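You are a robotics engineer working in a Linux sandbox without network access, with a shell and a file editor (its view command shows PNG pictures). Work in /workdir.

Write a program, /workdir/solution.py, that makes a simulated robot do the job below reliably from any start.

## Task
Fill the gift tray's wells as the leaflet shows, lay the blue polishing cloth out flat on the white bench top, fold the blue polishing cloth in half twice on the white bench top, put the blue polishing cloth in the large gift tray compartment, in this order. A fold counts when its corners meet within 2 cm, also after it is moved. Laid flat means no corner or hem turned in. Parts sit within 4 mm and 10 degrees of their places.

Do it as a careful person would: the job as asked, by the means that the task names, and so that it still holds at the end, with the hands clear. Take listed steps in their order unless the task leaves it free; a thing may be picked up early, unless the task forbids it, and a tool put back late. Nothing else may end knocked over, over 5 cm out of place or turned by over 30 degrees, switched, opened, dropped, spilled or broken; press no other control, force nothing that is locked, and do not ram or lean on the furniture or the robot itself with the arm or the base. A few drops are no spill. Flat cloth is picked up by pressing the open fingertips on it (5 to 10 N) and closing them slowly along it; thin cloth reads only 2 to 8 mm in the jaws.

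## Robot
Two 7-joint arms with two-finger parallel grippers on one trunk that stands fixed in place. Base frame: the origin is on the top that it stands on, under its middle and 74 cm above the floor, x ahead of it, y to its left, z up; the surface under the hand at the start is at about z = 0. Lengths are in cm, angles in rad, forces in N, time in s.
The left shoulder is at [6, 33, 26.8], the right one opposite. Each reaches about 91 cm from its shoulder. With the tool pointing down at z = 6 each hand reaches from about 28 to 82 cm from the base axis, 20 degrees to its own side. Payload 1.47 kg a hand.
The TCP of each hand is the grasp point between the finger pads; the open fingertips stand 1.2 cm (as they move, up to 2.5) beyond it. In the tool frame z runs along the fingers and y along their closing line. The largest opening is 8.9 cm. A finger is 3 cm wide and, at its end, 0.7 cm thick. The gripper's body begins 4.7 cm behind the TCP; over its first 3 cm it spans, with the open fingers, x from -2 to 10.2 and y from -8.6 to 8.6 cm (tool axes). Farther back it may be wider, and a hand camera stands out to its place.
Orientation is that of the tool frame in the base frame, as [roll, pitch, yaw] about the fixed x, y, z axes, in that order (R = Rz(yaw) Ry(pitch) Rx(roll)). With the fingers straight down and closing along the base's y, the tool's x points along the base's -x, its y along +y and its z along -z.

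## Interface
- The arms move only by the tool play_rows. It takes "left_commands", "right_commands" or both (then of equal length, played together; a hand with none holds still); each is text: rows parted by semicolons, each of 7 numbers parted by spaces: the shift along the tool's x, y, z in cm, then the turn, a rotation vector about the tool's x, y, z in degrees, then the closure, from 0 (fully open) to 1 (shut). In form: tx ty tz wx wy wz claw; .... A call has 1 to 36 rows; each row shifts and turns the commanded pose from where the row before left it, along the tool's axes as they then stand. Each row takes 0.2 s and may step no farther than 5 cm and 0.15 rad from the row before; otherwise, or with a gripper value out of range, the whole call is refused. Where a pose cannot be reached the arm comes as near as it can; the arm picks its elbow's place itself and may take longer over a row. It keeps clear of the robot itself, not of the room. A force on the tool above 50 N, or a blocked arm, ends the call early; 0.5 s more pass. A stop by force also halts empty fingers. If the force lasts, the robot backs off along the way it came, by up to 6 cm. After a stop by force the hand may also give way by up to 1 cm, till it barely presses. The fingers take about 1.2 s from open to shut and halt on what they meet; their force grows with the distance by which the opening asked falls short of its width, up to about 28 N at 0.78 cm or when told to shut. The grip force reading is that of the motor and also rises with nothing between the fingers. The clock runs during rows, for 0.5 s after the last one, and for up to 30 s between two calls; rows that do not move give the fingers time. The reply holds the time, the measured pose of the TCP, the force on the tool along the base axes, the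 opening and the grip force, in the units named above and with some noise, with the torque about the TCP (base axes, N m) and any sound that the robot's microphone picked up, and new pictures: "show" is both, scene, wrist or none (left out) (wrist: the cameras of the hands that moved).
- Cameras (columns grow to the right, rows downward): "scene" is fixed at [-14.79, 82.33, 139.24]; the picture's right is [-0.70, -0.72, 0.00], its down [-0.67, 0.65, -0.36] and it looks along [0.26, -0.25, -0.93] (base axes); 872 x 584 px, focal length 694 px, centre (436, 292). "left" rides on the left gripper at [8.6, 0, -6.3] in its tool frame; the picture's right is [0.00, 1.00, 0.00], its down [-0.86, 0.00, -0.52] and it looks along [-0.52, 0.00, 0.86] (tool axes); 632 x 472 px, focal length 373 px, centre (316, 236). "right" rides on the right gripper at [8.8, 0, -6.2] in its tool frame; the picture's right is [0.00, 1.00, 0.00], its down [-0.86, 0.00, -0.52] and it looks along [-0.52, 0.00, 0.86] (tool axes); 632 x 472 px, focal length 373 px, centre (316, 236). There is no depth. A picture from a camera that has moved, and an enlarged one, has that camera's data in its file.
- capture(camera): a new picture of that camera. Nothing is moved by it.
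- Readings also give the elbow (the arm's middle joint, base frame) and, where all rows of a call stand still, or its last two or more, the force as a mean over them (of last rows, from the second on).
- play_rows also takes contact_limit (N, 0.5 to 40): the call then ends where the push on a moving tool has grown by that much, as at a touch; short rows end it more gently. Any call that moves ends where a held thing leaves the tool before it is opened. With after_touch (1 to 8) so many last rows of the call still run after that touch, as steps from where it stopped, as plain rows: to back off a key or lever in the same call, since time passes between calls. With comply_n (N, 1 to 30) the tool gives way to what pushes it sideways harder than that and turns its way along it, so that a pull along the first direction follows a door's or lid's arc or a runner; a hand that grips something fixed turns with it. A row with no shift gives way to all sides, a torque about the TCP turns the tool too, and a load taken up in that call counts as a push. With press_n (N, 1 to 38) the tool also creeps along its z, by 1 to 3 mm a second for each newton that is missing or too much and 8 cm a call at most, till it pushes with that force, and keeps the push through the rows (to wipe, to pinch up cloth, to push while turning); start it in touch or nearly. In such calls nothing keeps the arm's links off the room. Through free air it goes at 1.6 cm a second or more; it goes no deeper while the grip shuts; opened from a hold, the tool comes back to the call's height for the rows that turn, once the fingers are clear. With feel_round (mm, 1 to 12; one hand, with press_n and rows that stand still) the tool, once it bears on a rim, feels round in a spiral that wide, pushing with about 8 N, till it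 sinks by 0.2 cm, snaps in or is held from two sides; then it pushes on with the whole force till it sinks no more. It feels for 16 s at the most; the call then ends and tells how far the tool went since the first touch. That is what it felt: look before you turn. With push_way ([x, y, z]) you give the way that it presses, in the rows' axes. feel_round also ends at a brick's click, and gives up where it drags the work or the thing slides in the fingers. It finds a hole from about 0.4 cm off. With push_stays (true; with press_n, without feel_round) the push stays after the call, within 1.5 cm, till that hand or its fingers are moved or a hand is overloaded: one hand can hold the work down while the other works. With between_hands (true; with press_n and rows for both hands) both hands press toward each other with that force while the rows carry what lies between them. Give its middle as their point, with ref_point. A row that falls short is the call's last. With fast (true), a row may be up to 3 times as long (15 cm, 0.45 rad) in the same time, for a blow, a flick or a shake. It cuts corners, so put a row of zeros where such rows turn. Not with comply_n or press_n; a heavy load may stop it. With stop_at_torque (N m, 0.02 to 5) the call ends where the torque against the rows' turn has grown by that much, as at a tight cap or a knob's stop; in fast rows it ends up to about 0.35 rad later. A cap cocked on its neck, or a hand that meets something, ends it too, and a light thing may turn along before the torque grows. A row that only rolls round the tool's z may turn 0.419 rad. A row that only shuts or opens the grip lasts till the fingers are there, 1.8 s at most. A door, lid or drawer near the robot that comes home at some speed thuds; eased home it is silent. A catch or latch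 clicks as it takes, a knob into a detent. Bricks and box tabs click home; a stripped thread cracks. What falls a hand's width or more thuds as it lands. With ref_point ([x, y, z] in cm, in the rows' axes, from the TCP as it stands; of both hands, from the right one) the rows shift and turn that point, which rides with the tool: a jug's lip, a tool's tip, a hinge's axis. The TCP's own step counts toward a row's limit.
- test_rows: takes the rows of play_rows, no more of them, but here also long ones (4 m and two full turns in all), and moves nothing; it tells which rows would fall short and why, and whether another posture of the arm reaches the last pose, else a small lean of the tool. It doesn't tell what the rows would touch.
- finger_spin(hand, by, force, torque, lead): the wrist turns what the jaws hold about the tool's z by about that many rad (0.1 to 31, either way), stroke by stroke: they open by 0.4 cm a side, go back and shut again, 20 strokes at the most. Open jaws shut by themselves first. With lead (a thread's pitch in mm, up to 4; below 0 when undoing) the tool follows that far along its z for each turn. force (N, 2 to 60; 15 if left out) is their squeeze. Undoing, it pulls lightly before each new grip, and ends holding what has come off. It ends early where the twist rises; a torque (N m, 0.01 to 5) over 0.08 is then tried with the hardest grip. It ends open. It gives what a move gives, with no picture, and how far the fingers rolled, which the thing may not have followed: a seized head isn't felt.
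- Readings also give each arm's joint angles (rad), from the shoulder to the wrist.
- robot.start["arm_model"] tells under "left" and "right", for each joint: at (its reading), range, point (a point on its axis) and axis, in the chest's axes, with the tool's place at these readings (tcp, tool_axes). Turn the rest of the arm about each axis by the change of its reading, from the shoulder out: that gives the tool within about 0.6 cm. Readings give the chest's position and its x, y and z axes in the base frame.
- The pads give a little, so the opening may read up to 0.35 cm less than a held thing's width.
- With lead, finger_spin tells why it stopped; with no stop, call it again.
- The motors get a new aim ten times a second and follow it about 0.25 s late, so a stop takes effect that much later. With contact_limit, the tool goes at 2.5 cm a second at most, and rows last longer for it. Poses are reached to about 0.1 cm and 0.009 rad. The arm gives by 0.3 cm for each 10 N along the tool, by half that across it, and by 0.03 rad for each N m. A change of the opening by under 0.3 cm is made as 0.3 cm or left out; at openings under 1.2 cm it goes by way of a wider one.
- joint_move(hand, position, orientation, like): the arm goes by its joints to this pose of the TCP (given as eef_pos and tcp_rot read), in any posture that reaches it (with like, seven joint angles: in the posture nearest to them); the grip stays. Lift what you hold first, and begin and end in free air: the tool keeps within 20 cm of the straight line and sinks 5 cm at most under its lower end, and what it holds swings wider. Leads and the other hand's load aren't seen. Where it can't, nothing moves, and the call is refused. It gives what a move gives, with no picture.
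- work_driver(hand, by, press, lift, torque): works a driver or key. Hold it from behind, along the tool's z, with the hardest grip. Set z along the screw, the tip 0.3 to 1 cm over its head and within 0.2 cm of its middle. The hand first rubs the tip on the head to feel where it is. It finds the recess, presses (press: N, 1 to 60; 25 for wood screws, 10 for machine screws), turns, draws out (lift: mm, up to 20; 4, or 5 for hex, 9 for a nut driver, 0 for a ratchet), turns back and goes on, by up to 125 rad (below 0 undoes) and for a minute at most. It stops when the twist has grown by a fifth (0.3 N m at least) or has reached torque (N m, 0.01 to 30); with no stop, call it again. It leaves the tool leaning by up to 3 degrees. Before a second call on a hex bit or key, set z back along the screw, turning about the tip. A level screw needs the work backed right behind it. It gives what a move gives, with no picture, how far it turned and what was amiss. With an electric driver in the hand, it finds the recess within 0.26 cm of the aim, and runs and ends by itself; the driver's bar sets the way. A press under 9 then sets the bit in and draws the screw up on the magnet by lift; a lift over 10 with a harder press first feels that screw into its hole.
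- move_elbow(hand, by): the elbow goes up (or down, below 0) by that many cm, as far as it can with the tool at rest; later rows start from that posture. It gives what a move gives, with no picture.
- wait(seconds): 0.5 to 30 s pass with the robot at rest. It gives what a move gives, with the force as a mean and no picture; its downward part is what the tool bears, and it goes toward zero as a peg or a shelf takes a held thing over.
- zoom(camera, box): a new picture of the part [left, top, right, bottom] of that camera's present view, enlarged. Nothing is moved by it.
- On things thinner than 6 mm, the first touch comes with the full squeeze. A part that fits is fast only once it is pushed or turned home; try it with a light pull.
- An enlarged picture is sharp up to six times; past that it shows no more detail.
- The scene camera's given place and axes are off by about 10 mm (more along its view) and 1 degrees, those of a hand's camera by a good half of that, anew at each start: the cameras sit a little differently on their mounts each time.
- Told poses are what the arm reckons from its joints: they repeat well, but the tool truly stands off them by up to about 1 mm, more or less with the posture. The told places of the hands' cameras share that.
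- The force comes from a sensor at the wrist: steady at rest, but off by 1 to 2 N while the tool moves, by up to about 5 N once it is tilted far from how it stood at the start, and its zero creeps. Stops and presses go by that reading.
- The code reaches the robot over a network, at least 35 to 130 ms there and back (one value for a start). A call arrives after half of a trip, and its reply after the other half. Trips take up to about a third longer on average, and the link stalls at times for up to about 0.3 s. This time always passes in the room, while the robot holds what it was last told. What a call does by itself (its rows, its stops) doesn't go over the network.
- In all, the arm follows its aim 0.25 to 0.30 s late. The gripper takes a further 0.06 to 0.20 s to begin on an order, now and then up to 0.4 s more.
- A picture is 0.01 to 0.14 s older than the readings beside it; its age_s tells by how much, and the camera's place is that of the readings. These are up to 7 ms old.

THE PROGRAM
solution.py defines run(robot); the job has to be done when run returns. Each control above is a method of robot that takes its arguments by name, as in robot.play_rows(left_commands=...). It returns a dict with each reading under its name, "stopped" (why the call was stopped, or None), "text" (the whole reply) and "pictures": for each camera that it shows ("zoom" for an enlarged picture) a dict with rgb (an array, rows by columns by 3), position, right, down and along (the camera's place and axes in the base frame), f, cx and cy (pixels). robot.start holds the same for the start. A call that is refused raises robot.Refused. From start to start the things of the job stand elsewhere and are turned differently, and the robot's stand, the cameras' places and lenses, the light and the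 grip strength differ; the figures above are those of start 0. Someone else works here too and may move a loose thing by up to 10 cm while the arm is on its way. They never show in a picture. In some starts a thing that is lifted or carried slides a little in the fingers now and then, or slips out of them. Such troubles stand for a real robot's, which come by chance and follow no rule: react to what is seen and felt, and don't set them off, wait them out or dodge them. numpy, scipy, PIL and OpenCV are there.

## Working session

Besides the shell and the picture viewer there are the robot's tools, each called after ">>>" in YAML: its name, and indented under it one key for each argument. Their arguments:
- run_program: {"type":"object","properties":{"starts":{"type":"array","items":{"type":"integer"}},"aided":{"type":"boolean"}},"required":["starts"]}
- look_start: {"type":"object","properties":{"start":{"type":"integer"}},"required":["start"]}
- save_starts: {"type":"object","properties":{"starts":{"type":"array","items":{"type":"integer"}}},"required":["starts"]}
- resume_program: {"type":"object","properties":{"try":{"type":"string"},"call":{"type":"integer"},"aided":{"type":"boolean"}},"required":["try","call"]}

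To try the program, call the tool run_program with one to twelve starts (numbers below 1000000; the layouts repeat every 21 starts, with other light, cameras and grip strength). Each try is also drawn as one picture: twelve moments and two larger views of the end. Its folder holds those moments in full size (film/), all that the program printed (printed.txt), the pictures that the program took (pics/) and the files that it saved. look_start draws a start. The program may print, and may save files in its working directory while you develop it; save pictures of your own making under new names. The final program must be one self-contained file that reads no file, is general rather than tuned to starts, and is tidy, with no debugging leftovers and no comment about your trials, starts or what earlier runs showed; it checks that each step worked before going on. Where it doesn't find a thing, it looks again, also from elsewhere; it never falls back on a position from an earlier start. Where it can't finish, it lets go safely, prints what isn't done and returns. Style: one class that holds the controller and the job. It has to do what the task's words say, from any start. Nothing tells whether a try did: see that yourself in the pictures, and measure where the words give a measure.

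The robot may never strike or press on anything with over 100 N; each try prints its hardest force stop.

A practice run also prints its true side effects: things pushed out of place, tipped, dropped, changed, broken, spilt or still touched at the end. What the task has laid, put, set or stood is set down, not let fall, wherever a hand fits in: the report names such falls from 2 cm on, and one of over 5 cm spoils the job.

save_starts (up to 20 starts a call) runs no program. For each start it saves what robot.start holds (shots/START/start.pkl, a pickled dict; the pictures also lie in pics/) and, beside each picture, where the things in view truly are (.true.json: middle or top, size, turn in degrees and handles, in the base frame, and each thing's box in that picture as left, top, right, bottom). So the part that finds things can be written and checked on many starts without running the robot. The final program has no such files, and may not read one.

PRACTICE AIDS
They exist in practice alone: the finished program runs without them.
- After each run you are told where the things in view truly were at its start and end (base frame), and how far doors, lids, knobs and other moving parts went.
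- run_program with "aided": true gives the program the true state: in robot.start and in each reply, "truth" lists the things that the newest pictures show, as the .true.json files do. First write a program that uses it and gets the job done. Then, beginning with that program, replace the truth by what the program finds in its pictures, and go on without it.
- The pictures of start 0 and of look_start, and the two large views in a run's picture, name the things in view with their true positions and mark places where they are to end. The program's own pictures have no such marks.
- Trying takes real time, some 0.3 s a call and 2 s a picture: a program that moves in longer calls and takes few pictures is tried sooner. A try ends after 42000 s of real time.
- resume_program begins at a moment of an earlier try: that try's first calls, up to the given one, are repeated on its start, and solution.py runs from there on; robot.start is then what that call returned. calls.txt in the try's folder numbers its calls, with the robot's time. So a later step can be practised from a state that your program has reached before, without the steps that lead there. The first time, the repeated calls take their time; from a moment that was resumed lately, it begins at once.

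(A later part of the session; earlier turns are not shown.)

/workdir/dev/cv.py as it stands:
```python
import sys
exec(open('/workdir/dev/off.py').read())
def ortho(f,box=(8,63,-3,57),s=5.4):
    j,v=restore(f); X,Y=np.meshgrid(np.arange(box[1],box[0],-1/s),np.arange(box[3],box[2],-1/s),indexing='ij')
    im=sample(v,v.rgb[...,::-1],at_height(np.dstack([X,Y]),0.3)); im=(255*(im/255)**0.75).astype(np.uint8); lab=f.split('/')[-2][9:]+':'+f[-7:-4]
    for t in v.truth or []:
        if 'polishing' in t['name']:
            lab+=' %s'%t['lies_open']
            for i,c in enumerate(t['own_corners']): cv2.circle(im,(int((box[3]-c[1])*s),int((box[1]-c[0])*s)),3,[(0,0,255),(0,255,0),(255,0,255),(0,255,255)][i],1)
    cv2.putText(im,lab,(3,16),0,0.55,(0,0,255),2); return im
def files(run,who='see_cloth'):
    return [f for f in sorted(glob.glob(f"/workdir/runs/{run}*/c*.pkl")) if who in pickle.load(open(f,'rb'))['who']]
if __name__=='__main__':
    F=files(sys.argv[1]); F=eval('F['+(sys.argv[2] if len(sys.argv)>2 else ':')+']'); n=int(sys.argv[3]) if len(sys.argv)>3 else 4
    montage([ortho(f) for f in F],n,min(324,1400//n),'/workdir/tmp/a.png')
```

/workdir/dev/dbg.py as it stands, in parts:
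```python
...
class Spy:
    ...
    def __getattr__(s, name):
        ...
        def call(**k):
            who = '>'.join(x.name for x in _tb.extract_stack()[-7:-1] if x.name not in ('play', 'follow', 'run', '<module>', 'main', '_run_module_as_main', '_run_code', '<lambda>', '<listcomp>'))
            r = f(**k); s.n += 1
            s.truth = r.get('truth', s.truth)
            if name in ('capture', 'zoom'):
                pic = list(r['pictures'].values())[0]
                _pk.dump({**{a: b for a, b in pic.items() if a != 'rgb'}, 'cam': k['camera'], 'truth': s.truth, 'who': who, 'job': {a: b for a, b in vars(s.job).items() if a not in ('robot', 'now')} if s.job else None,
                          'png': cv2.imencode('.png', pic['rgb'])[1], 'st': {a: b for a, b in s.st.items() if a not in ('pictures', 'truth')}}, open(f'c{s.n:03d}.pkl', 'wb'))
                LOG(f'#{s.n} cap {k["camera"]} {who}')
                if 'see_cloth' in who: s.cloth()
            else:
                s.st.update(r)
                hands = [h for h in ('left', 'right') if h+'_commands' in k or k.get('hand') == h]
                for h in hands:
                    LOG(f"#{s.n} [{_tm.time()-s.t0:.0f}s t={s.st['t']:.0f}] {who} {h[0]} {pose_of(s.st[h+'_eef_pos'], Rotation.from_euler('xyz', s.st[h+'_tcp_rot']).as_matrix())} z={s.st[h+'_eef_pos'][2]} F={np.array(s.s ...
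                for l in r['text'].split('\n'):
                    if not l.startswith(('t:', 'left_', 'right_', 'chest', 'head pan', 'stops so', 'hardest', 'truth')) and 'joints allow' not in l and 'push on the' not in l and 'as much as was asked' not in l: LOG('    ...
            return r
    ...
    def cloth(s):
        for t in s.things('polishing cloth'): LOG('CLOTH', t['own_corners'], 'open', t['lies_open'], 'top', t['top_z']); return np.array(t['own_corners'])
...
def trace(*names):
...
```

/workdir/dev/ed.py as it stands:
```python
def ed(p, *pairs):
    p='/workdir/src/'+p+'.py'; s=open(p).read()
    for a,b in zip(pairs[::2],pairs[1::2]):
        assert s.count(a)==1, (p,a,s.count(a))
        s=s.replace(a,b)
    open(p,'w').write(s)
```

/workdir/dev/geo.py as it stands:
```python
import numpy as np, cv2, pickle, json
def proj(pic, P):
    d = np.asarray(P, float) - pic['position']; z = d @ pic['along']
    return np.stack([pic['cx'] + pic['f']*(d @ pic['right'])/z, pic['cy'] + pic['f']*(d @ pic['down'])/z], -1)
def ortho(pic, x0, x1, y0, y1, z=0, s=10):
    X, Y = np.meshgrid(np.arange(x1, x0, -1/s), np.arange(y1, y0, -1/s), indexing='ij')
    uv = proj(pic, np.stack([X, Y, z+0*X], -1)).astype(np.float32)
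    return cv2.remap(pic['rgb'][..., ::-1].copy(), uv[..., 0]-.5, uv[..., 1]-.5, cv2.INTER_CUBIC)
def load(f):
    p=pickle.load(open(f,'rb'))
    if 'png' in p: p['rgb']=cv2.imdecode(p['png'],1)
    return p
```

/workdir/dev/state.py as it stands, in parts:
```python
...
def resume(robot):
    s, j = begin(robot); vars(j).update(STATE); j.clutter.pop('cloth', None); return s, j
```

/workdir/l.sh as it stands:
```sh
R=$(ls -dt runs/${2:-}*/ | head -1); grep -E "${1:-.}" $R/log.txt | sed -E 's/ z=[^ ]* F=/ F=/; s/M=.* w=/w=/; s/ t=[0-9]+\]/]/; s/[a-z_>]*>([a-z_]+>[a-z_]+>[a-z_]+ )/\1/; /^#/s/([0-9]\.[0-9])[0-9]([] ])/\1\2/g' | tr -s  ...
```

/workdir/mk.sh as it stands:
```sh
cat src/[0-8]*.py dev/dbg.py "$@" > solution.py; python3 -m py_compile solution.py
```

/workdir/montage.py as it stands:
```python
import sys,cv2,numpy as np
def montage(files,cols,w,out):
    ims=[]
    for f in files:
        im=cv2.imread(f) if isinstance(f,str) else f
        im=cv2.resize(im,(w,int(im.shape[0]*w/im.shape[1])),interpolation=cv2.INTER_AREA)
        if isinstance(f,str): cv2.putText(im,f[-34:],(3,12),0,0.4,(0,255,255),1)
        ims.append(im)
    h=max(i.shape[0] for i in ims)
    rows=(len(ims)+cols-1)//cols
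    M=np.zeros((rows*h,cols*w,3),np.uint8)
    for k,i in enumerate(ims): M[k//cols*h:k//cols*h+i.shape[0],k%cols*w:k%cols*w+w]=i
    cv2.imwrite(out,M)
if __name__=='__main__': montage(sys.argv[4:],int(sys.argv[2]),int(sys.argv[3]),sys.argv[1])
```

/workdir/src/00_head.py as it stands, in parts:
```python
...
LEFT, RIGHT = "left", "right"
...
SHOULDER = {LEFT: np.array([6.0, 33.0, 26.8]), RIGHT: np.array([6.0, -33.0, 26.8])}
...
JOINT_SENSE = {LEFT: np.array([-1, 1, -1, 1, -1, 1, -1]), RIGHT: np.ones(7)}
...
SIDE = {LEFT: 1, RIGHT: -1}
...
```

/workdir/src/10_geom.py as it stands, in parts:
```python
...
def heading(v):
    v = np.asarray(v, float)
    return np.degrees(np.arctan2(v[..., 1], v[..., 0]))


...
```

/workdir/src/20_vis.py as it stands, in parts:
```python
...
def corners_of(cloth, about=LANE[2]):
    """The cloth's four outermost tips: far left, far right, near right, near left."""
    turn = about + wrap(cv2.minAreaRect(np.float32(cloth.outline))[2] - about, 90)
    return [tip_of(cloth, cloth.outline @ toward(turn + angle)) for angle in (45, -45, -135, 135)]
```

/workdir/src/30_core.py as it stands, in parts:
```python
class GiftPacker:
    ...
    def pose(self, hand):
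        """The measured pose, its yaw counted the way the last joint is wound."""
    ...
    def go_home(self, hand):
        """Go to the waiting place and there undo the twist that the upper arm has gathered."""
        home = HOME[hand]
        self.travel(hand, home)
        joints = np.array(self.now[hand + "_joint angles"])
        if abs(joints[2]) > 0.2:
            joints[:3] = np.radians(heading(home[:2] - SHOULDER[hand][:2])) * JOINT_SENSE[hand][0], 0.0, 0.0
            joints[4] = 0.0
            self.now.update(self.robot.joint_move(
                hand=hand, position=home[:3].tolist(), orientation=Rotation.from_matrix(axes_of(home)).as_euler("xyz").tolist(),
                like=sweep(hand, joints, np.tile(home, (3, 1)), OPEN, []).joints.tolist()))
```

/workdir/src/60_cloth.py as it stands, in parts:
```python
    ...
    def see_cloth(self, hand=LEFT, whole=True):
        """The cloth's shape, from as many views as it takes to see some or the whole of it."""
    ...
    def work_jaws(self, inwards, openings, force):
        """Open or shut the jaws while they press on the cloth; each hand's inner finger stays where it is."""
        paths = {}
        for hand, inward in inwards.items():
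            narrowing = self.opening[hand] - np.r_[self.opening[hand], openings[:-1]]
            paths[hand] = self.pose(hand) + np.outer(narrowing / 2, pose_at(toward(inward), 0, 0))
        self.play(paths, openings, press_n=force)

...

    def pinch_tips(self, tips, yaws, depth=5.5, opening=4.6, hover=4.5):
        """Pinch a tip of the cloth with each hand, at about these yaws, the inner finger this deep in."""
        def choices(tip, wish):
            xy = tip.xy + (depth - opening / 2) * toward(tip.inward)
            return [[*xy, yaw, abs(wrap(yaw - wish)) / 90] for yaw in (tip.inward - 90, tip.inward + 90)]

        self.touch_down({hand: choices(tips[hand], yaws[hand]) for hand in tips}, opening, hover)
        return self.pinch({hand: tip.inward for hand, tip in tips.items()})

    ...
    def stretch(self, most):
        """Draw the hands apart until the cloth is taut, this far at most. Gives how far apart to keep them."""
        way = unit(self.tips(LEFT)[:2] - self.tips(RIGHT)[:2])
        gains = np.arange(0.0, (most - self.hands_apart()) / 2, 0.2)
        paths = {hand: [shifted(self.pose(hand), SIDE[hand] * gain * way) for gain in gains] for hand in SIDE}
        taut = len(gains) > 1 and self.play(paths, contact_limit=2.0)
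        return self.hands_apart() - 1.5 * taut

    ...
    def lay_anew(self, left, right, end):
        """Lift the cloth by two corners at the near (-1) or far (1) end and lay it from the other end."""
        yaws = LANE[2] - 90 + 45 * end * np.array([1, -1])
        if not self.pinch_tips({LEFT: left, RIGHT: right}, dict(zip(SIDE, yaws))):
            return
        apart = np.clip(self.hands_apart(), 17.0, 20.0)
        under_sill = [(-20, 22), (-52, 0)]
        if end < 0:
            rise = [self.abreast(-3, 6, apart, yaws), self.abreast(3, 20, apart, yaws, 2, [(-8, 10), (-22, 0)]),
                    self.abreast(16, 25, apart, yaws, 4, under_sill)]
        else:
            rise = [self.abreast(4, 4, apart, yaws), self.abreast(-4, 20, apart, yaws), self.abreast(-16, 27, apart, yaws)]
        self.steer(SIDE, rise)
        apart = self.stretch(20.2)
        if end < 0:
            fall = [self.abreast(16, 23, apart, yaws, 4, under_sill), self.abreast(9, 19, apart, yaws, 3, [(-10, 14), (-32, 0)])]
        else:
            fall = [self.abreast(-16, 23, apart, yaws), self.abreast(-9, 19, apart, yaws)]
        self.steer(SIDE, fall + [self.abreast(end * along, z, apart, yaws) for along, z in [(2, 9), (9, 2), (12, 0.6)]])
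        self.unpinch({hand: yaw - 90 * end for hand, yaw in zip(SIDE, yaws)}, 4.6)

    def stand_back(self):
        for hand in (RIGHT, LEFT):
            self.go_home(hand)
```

>>> resume_program:
  try: "053_start2"
  call: 183
  aided: true

```text
start 2: the program ran to its end; ended at 372 s after 36 calls; force stops 0; side effects: none; picture: runs/054_start2/film.png
truly, at the start (base frame, cm): gift tray middle [16.7, 78.7, 1.1], turned -90.0 degrees; napkin ring middle [36.5, 51.2, 1.4], turned -115.0 degrees; thimble middle [41.9, 33.0, 1.4], turned -81.0 degrees; napkin ring middle [31.8, 61.0, 1.4], turned -109.0 degrees; pill pot middle [33.7, 41.7, 1.6], turned -77.0 degrees; polish phial middle [24.8, 63.9, 2.6], turned -66.0 degrees; brooch mount middle [17.0, 93.6, 1.3], turned -89.0 degrees; blue polishing cloth middle [19.5, 44.7, 1.6], its own corners [[13.6, 49.4, 0.1], [9.6, 43.4, 1.0], [29.2, 41.0, 0.1], [22.7, 53.4, 0.1]], 26% lying open; white bench top top [29.6, 19.2, 0.0], turned -90.0 degrees; large gift tray compartment top [10.5, 78.7, 0.4], turned -90.0 degrees; yellow t-shirt middle [19.9, -7.1, 3.2], its own corners (two of the hem, then the upper outer ends) [[12.0, -7.5, 0.1], [19.2, -6.7, 0.1], [24.8, -16.9, 0.1], [14.4, 0.6, 0.1]], the middle of its top edge [28.3, -9.3, 0.5], 20% lying open
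truly, at the end (base frame, cm): gift tray middle [16.7, 78.7, 1.1], turned -90.0 degrees; napkin ring middle [23.3, 72.2, 1.9], turned -145.0 degrees; thimble middle [23.3, 78.7, 1.9], turned -96.0 degrees; napkin ring middle [23.3, 85.1, 1.9], turned -123.0 degrees; pill pot middle [29.4, 85.2, 2.1], turned -123.0 degrees; polish phial middle [29.4, 78.6, 3.1], turned -66.0 degrees; brooch mount middle [29.4, 72.3, 1.8], turned -90.0 degrees; blue polishing cloth middle [39.9, 34.0, 1.1], its own corners [[47.6, 32.8, 0.2], [46.7, 26.4, 0.3], [41.8, 27.7, 0.1], [26.5, 43.0, 0.2]], 32% lying open; white bench top top [29.6, 19.2, 0.0], turned -90.0 degrees; large gift tray compartment top [10.5, 78.7, 0.4], turned -90.0 degrees; yellow t-shirt middle [19.9, -7.1, 3.2], its own corners (two of the hem, then the upper outer ends) [[12.0, -7.5, 0.1], [19.2, -6.7, 0.1], [24.8, -16.9, 0.1], [14.4, 0.6, 0.1]], the middle of its top edge [28.3, -9.3, 0.5], 20% lying open; leaflet middle [51.7, 72.5, 13.3], turned -93.0 degrees
FAIL RuntimeError('no room for the right hand')
```

```bash
cd /workdir && sh l.sh 'CLOTH|   =|!!|Error|stretch'; python3 dev/cv.py 054
```

```text
CLOTH [[35.2, 27.7, 0.1], [43.5, 8.2, 0.8], [45.9, 22.1, 0.1], [48.3, 29.9, 0.5]] open 0.39 top 4.0
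 = pinch True 
#9 [115s] lay_away>g>stretch l [ 26.5 39.1 31.4 -113.9 0.2 0.6] F=[-1.7 -2.3 0.6] w=0.83,g=17.0 q3,7=0.3,0.5
#9 [115s] lay_away>g>stretch r [ 18.8 21.6 31.5 -114.1 -0.0 -0.2] F=[ 1. 2.7 -0.2] w=0.36,g=6.5 q3,7=0.4,0.3
 = stretch 17.63 
CLOTH [[51.6, 26.4, 0.1], [48.3, 8.4, 0.2], [34.3, 8.7, 0.1], [37.3, 37.9, 0.1]] open 0.58 top 3.8
 = pinch True 
 = stretch 20.00 
CLOTH [[47.6, 32.8, 0.2], [46.7, 26.4, 0.3], [41.8, 27.7, 0.1], [26.5, 43.0, 0.2]] open 0.32 top 3.8
 raise RuntimeError(f"no room for the {hand} hand")
RuntimeError: no room for the right hand
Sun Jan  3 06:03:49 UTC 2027
```

View /workdir/tmp/a.png

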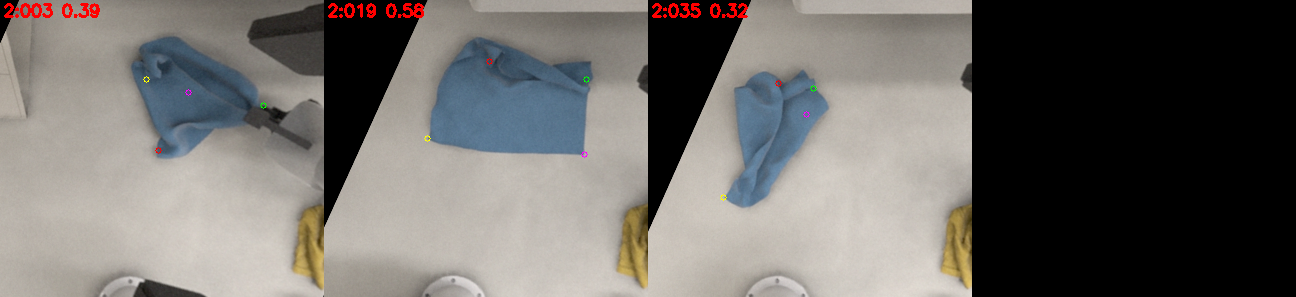

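```bash
cd /workdir && sh l.sh '^#(2[2-9]) '; grep -h "pinch>work_jaws" runs/05[234]*/log.txt | grep -v unpinch | grep -oE " w=.* q" | tr '\n' ' '
```

```text
#22 [193s] lay_anew>pinch_tips>touch_down l [ 39.0 35. 3.5 -146.8 -0.1 0.1] F=[-0.1 0.3 0.4] w=4.56,g=0.0 q3,7=-1.5,1.5
#22 [193s] lay_anew>pinch_tips>touch_down r [ 36.8 11.2 3.6 -47.7 0. -0.3] F=[0.1 0.3 0. ] w=4.64,g=0.1 q3,7=0.2,-1.3
#23 [197s] lay_anew>pinch_tips>touch_down l [ 39.1 34.9 2.4 -146.3 0.3 -0.1] F=[-0.5 0. 1.4] w=4.56,g=0.1 q3,7=-1.6,1.5
#23 [197s] lay_anew>pinch_tips>touch_down r [ 36.9 11.2 2.4 -47.7 0.0 0.4] F=[-0.1 0.3 0. ] w=4.64,g=0.0 q3,7=0.2,-1.2
#24 [212s] g>pinch>work_jaws l [ 40.4 33.0 2.6 -146.4 -0.0 -0.3 ] F=[-0.6 0.9 7.5] w=0.27,g=5.5 q3,7=-1.6,1.5
#24 [212s] g>pinch>work_jaws r [ 38.6 12.9 2.5 -47.5 -0.1 -0.3 ] F=[-1.9 -1. 8.4] w=0.15,g=2.2 q3,7=0.2,-1.3
#25 [235s] lay_anew>steer l [ 54.2 32.2 26.7 -158.9 -19.8 22.0] F=[-0.2 -0.1 0.6] w=0.24,g=5.3 q3,7=-1.1,1.1
#25 [235s] lay_anew>steer r [ 44.9 13.0 25.9 -68.5 -51.6 0.0] F=[-0.1 0.1 -0.1] w=0.09,g=0.0 q3,7=-0.1,-0.1
#26 [256s] lay_anew>steer l [ 27.7 39.0 3.0 -159.0 -0.0 0.0] F=[ 0.1 -0.3 0.7] w=0.24,g=4.7 q3,7=-1.5,1.0
#26 [256s] lay_anew>steer r [ 19.8 20.8 3.0 -69.1 -0.1 0.1] F=[0.1 0.3 0. ] w=0.09,g=0.1 q3,7=0.2,-0.5
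#27 [264s] lay_anew>unpinch l [ 27.7 39.0 2.6 -158.9 0.0 0.1] F=[-0.3 0. 1.9] w=0.24,g=5.0 q3,7=-1.5,1.0
#27 [264s] lay_anew>unpinch r [ 19.7 20.8 2.5 -69.1 -0.1 0.1] F=[0. 0.2 0. ] w=0.09,g=0.1 q3,7=0.2,-0.5
#28 [276s] lay_anew>unpinch>work_jaws l [ 26.9 41.2 2.4 -158.9 -0.0 0.1] F=[ 0.1 -0.2 1.3] w=4.56,g=0.5 q3,7=-1.5,0.9
#28 [276s] lay_anew>unpinch>work_jaws r [ 17.6 20.0 2.2 -69.1 -0.3 -0.1] F=[1. 1.1 2.2] w=4.61,g=0.0 q3,7=0.2,-0.4
#29 [279s] unpinch>lift_off>steer l [ 26.8 41.1 7.5 -158.9 -0.1 0.0] F=[-0.4 0. 0.7] w=4.56,g=0.0 q3,7=-1.3,0.9
#29 [279s] unpinch>lift_off>steer r [ 17.5 20. 7.4 -69.0 -0.2 0.0] F=[ 0. 0.2 -0.2] w=4.61,g=0.0 q3,7=0.2,-0.5
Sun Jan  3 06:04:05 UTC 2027
 w=0.36 g=4.3 q  w=0.27 g=5.7 q  w=0.65,g=16.1 q  w=0.36,g=6.7 q  w=0.83,g=17.0 q  w=0.27,g=5.5 q  w=0.15,g=2.2 q 
```

```bash
cd /workdir && cat > dev/e28.py <<'E'
@guarded
def run(robot):
    s, j = resume(robot); j.opening = {LEFT: 4.6, RIGHT: 4.6}
    inw = {h: j.pose(h)[3]+90 for h in SIDE}
    def cap(): s.capture(camera=RIGHT); s.capture(camera=LEFT); s.cloth()
    cap()
    j.work_jaws(inw, np.r_[4.6, 4.6, np.arange(4.6, 2.5, -0.4), 2.6], 8); cap()
    j.work_jaws(inw, np.r_[2.2, 1.8, 1.4, 1.4], 8); cap()
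    j.work_jaws(inw, np.r_[0, 0, 0], 8); cap()
E
sh mk.sh dev/state.py dev/e28.py; cat dev/crop.py;  grep -hoE "^#[0-9]+ .* l \[|q3,7=.*" runs/054*/log.txt | grep -A1 "^#" | grep -v '^--' | sed -E 's/ \[.*\] (.*>)?(.*>.*>.*) l \[/ \2/' | paste - - | sed -n '1,3p;10,16p'
```

```text
import sys; sys.path[:0]=['dev','.']
from geo import *; from montage import montage; import glob,os
R=sorted(glob.glob('runs/*/'),key=os.path.getmtime)[-1]
x0,y0,x1,y1=map(int,sys.argv[1].split(','))
files=[f if '/' in f else R+f'c{int(f):03d}.pkl' for f in sys.argv[2:]]
ims=[]
for f in files:
    im=load(f)['rgb'][y0:y1,x0:x1,::-1]; im=cv2.resize(im,None,fx=500/(x1-x0),fy=500/(x1-x0),interpolation=cv2.INTER_CUBIC); im=(255*(im/255.)**0.7).astype(np.uint8); cv2.putText(im,f[-8:-4],(10,20),0,.7,(0,255,0)); ims.append(im)
montage(ims,min(3,len(ims)),500,'tmp/a.png')
#1 look_from>travel>move	q3,7=0.6,0.7
#4 touch_down>travel>move	q3,7=1.1,0.6
#5 take_trailing_corner>pinch_tips>touch_down	q3,7=1.3,0.7
#13 [170s t=313] lift_off>steer l [	q3,7=-1.0,1.7
#15 go_home>travel>move	q3,7=-1.7,2.3
#16 [182s t=326] stand_back>go_home l [	q3,7=-0.9,1.1
#17 look_from>travel>move	q3,7=-0.4,2.1
#20 touch_down>travel>move	q3,7=-1.4,1.5
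#22 lay_anew>pinch_tips>touch_down	q3,7=-1.5,1.5
#23 lay_anew>pinch_tips>touch_down	q3,7=-1.6,1.5
```

>>> resume_program:
  try: "054_start2"
  call: 206
  aided: true

```text
start 2: the program ran to its end; ended at 352 s after 11 calls; force stops 0; side effects: polishing cloth is still touched; picture: runs/055_start2/film.png
truly, at the start (base frame, cm): gift tray middle [16.7, 78.7, 1.1], turned -90.0 degrees; napkin ring middle [36.5, 51.2, 1.4], turned -115.0 degrees; thimble middle [41.9, 33.0, 1.4], turned -81.0 degrees; napkin ring middle [31.8, 61.0, 1.4], turned -109.0 degrees; pill pot middle [33.7, 41.7, 1.6], turned -77.0 degrees; polish phial middle [24.8, 63.9, 2.6], turned -66.0 degrees; brooch mount middle [17.0, 93.6, 1.3], turned -89.0 degrees; blue polishing cloth middle [19.5, 44.7, 1.6], its own corners [[13.6, 49.4, 0.1], [9.6, 43.4, 1.0], [29.2, 41.0, 0.1], [22.7, 53.4, 0.1]], 26% lying open; white bench top top [29.6, 19.2, 0.0], turned -90.0 degrees; large gift tray compartment top [10.5, 78.7, 0.4], turned -90.0 degrees; yellow t-shirt middle [19.9, -7.1, 3.2], its own corners (two of the hem, then the upper outer ends) [[12.0, -7.5, 0.1], [19.2, -6.7, 0.1], [24.8, -16.9, 0.1], [14.4, 0.6, 0.1]], the middle of its top edge [28.3, -9.3, 0.5], 20% lying open
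truly, at the end (base frame, cm): gift tray middle [16.7, 78.7, 1.1], turned -90.0 degrees; napkin ring middle [23.3, 72.2, 1.9], turned -145.0 degrees; thimble middle [23.3, 78.7, 1.9], turned -96.0 degrees; napkin ring middle [23.3, 85.1, 1.9], turned -123.0 degrees; pill pot middle [29.4, 85.2, 2.1], turned -123.0 degrees; polish phial middle [29.4, 78.6, 3.1], turned -66.0 degrees; brooch mount middle [29.4, 72.3, 1.8], turned -90.0 degrees; blue polishing cloth middle [46.4, 21.3, 0.7], its own corners [[51.6, 26.4, 0.1], [47.9, 8.4, 0.2], [38.1, 12.3, 0.0], [39.6, 34.4, 0.0]], 51% lying open; white bench top top [29.6, 19.2, 0.0], turned -90.0 degrees; large gift tray compartment top [10.5, 78.7, 0.4], turned -90.0 degrees; yellow t-shirt middle [19.9, -7.1, 3.2], its own corners (two of the hem, then the upper outer ends) [[12.0, -7.5, 0.1], [19.2, -6.7, 0.1], [24.8, -16.9, 0.1], [14.4, 0.6, 0.1]], the middle of its top edge [28.3, -9.3, 0.5], 20% lying open; leaflet middle [51.7, 72.5, 13.3], turned -93.0 degrees
```

```bash
cd /workdir && sh l.sh ' [lr] \[|CLOTH'; cat > dev/cr.py <<'E'
import sys
exec(open('/workdir/dev/off.py').read())
F=sorted(glob.glob(f'/workdir/runs/{sys.argv[1]}*/c*.pkl')); F=eval(sys.argv[2]) if len(sys.argv)>2 else F; n=int(sys.argv[3]) if len(sys.argv)>3 else 4; h=int(sys.argv[4]) if len(sys.argv)>4 else 170
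ims=[]
for f in F:
    p=load(f); im=p['rgb'][...,::-1]
    if h and p['cam']!='scene': im=im[max(0,290-int(h*0.8)):290+int(h*0.5),316-h:316+h]
    im=(255*(im/255.)**0.7).astype(np.uint8).copy(); cv2.putText(im,f.split('/')[-2][9:]+':'+f[-7:-4]+p['cam'][0],(3,20),0,0.6,(0,0,255),2); ims.append(im)
montage(ims,n,min(340,1400//n),'/workdir/tmp/a.png')
E
python3 dev/cr.py 055 'F[::2]+F[1::2]'
```

```text
CLOTH [[51.6, 26.4, 0.1], [48.3, 8.4, 0.2], [34.3, 8.7, 0.0], [37.1, 37.9, 0.0]] open 0.59 top 3.8
#3 [11s] work_jaws l [ 39.7 34.2 2.6 -146.4 0.1 -0.3 ] F=[-1.9 1.6 10. ] w=2.57,g=0.6 q3,7=-1.6,1.5
#3 [11s] work_jaws r [ 37.7 12.0 2.5 -47.4 0.0 -0.1] F=[-1.7 -1.2 8.8] w=2.52,g=0.9 q3,7=0.2,-1.3
CLOTH [[51.6, 26.4, 0.1], [48.1, 8.5, 0.2], [35.8, 10.2, 0.0], [38.3, 36.3, 0.0]] open 0.55 top 3.8
#6 [20s] work_jaws l [ 40.0 33.7 2.6 -146.4 0.1 -0.4] F=[-1.6 1.3 7.4] w=1.28,g=0.0 q3,7=-1.6,1.5
#6 [20s] work_jaws r [ 38.1 12.4 2.5 -47.3 -0.1 -0.0] F=[-1.7 -1.1 8.2] w=1.33,g=1.8 q3,7=0.2,-1.3
CLOTH [[51.6, 26.4, 0.1], [48.1, 8.5, 0.2], [36.8, 11.1, 0.0], [38.9, 35.3, 0.0]] open 0.53 top 3.8
#9 [56s] work_jaws l [ 40.4 33.1 2.5 -146.6 0.0 -0.4] F=[-1.8 1.6 8.2] w=0.44,g=1.9 q3,7=-1.6,1.5
#9 [56s] work_jaws r [ 38.6 12.9 2.5 -47.4 -0.0 -0.0] F=[-1.7 -1.2 8.5] w=0.0,g=17.2 q3,7=0.2,-1.3
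CLOTH [[51.6, 26.4, 0.1], [47.9, 8.4, 0.2], [38.1, 12.3, 0.0], [39.6, 34.4, 0.0]] open 0.51 top 3.8
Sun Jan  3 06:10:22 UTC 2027
```

View /workdir/tmp/a.png

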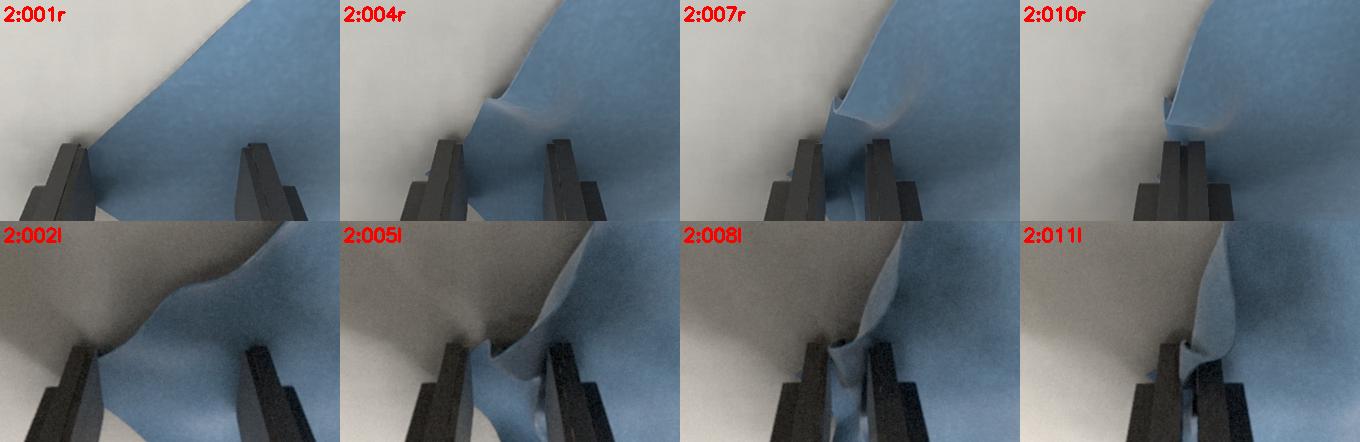

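```bash
cd /workdir && python3 - <<'E'
exec(open('dev/ed.py').read())
ed('30_core','''        joints = np.array(self.now[hand + "_joint angles"])
        if abs(joints[2]) > 0.2:
            joints[:3] = np.radians(heading(home[:2] - SHOULDER[hand][:2])) * JOINT_SENSE[hand][0], 0.0, 0.0
            joints[4] = 0.0
''','''        if abs(self.now[hand + "_joint angles"][2]) > 0.2:
            joints = [np.radians(heading(home[:2] - SHOULDER[hand][:2])) * JOINT_SENSE[hand][0], -0.3, 0.0, 2.3, 0.0, 1.1, 0.0]
''')
ed('60_cloth','depth=5.5, opening=4.6','depth=7.0, opening=6.0','> 0.12:','> 0.19:','''17.0, 20.0)''','''17.0, 18.0)''','self.stretch(20.2)','self.stretch(18.0)','zip(SIDE, yaws)}, 4.6)','zip(SIDE, yaws)}, 6.2)')
E
cat > dev/e28.py <<'E'
@guarded
def run(robot):
    s, j = resume(robot); trace('stretch', 'pinch'); snap('work_jaws'); j.go_home(LEFT)
    c = corners_of(j.see_cloth()); j.lay_anew(c[3], c[2], -1); j.stand_back()
    c = corners_of(j.see_cloth()); j.lay_anew(c[0], c[1], 1); j.stand_back()
    j.see_cloth()
E
cat >> dev/dbg.py <<'E'
def snap(*names):
    def wrapm(name):
        f = getattr(GiftPacker, name)
        def g(j, hands, *a, **k):
            r = f(j, hands, *a, **k)
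            for h in hands: j.robot.capture(camera=h)
            return r
        setattr(GiftPacker, name, g)
    for n in names: wrapm(n)
E
sed -i "s/not in ('play', 'follow',/not in ('g', 'play', 'follow',/" dev/dbg.py
sh mk.sh dev/state.py dev/e28.py
```

```text
(no output)
```

>>> resume_program:
  try: "054_start2"
  call: 199
  aided: true

```text
start 2: the program ran to its end; ended at 418 s after 46 calls; force stops 0; side effects: none; picture: runs/056_start2/film.png
truly, at the start (base frame, cm): gift tray middle [16.7, 78.7, 1.1], turned -90.0 degrees; napkin ring middle [36.5, 51.2, 1.4], turned -115.0 degrees; thimble middle [41.9, 33.0, 1.4], turned -81.0 degrees; napkin ring middle [31.8, 61.0, 1.4], turned -109.0 degrees; pill pot middle [33.7, 41.7, 1.6], turned -77.0 degrees; polish phial middle [24.8, 63.9, 2.6], turned -66.0 degrees; brooch mount middle [17.0, 93.6, 1.3], turned -89.0 degrees; blue polishing cloth middle [19.5, 44.7, 1.6], its own corners [[13.6, 49.4, 0.1], [9.6, 43.4, 1.0], [29.2, 41.0, 0.1], [22.7, 53.4, 0.1]], 26% lying open; white bench top top [29.6, 19.2, 0.0], turned -90.0 degrees; large gift tray compartment top [10.5, 78.7, 0.4], turned -90.0 degrees; yellow t-shirt middle [19.9, -7.1, 3.2], its own corners (two of the hem, then the upper outer ends) [[12.0, -7.5, 0.1], [19.2, -6.7, 0.1], [24.8, -16.9, 0.1], [14.4, 0.6, 0.1]], the middle of its top edge [28.3, -9.3, 0.5], 20% lying open
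truly, at the end (base frame, cm): gift tray middle [16.7, 78.7, 1.1], turned -90.0 degrees; napkin ring middle [23.3, 72.2, 1.9], turned -145.0 degrees; thimble middle [23.3, 78.7, 1.9], turned -96.0 degrees; napkin ring middle [23.3, 85.1, 1.9], turned -123.0 degrees; pill pot middle [29.4, 85.2, 2.1], turned -123.0 degrees; polish phial middle [29.4, 78.6, 3.1], turned -66.0 degrees; brooch mount middle [29.4, 72.3, 1.8], turned -90.0 degrees; blue polishing cloth middle [36.8, 22.8, 0.2], its own corners [[54.5, 31.0, 1.2], [44.9, 4.8, 0.8], [18.5, 14.6, 0.1], [29.0, 40.6, 1.1]], 97% lying open; white bench top top [29.6, 19.2, 0.0], turned -90.0 degrees; large gift tray compartment top [10.5, 78.7, 0.4], turned -90.0 degrees; yellow t-shirt middle [19.9, -7.1, 3.2], its own corners (two of the hem, then the upper outer ends) [[12.0, -7.5, 0.1], [19.2, -6.7, 0.1], [24.8, -16.9, 0.1], [14.4, 0.6, 0.1]], the middle of its top edge [28.3, -9.3, 0.5], 20% lying open
```

```bash
cd /workdir && sh l.sh 'CLOTH|   =|!!|Error|>pinch>work_jaws [lr]'; python3 dev/cv.py 056; cp tmp/a.png tmp/b.png; python3 dev/cr.py 056 '[f for f in F if "see_" not in load(f)["who"]]'
```

```text
CLOTH [[51.6, 26.4, 0.1], [48.3, 8.4, 0.2], [34.3, 8.7, 0.1], [37.3, 37.9, 0.1]] open 0.58 top 3.8
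#10 [36s] pinch_tips>pinch>work_jaws l [ 41.3 31.9 2.6 -144.8 0.1 -0.1] F=[-1.4 2.1 8.6] w=0.24,g=2.8 q3,7=0.8,0.8
#10 [36s] pinch_tips>pinch>work_jaws r [ 39.8 14.0 2.5 -48.3 0.1 -0.0] F=[-1.7 -1.1 7.6] w=0.24,g=3.9 q3,7=0.2,-1.3
 = pinch True 
 = stretch 17.92 
CLOTH [[50.3, 32.7, 1.3], [39.0, 7.9, 0.1], [13.7, 19.3, 0.2], [25.6, 42.9, 0.4]] open 0.93 top 1.9
#30 [174s] pinch_tips>pinch>work_jaws l [ 44.1 29.9 2.6 -66.9 -0.6 0.0] F=[2. 0.4 9. ] w=1.09,g=18.8 q3,7=0.8,2.3
#30 [174s] pinch_tips>pinch>work_jaws r [ 36.0 14.9 2.5 -156.2 -0.2 -0.0] F=[ 1. -1.8 7.4] w=0.27,g=4.6 q3,7=0.2,0.7
 = pinch True 
 = stretch 17.70 
CLOTH [[54.5, 31.0, 1.2], [44.9, 4.8, 0.8], [18.5, 14.6, 0.1], [29.0, 40.6, 1.1]] open 0.97 top 1.3
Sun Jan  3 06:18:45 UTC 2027
```

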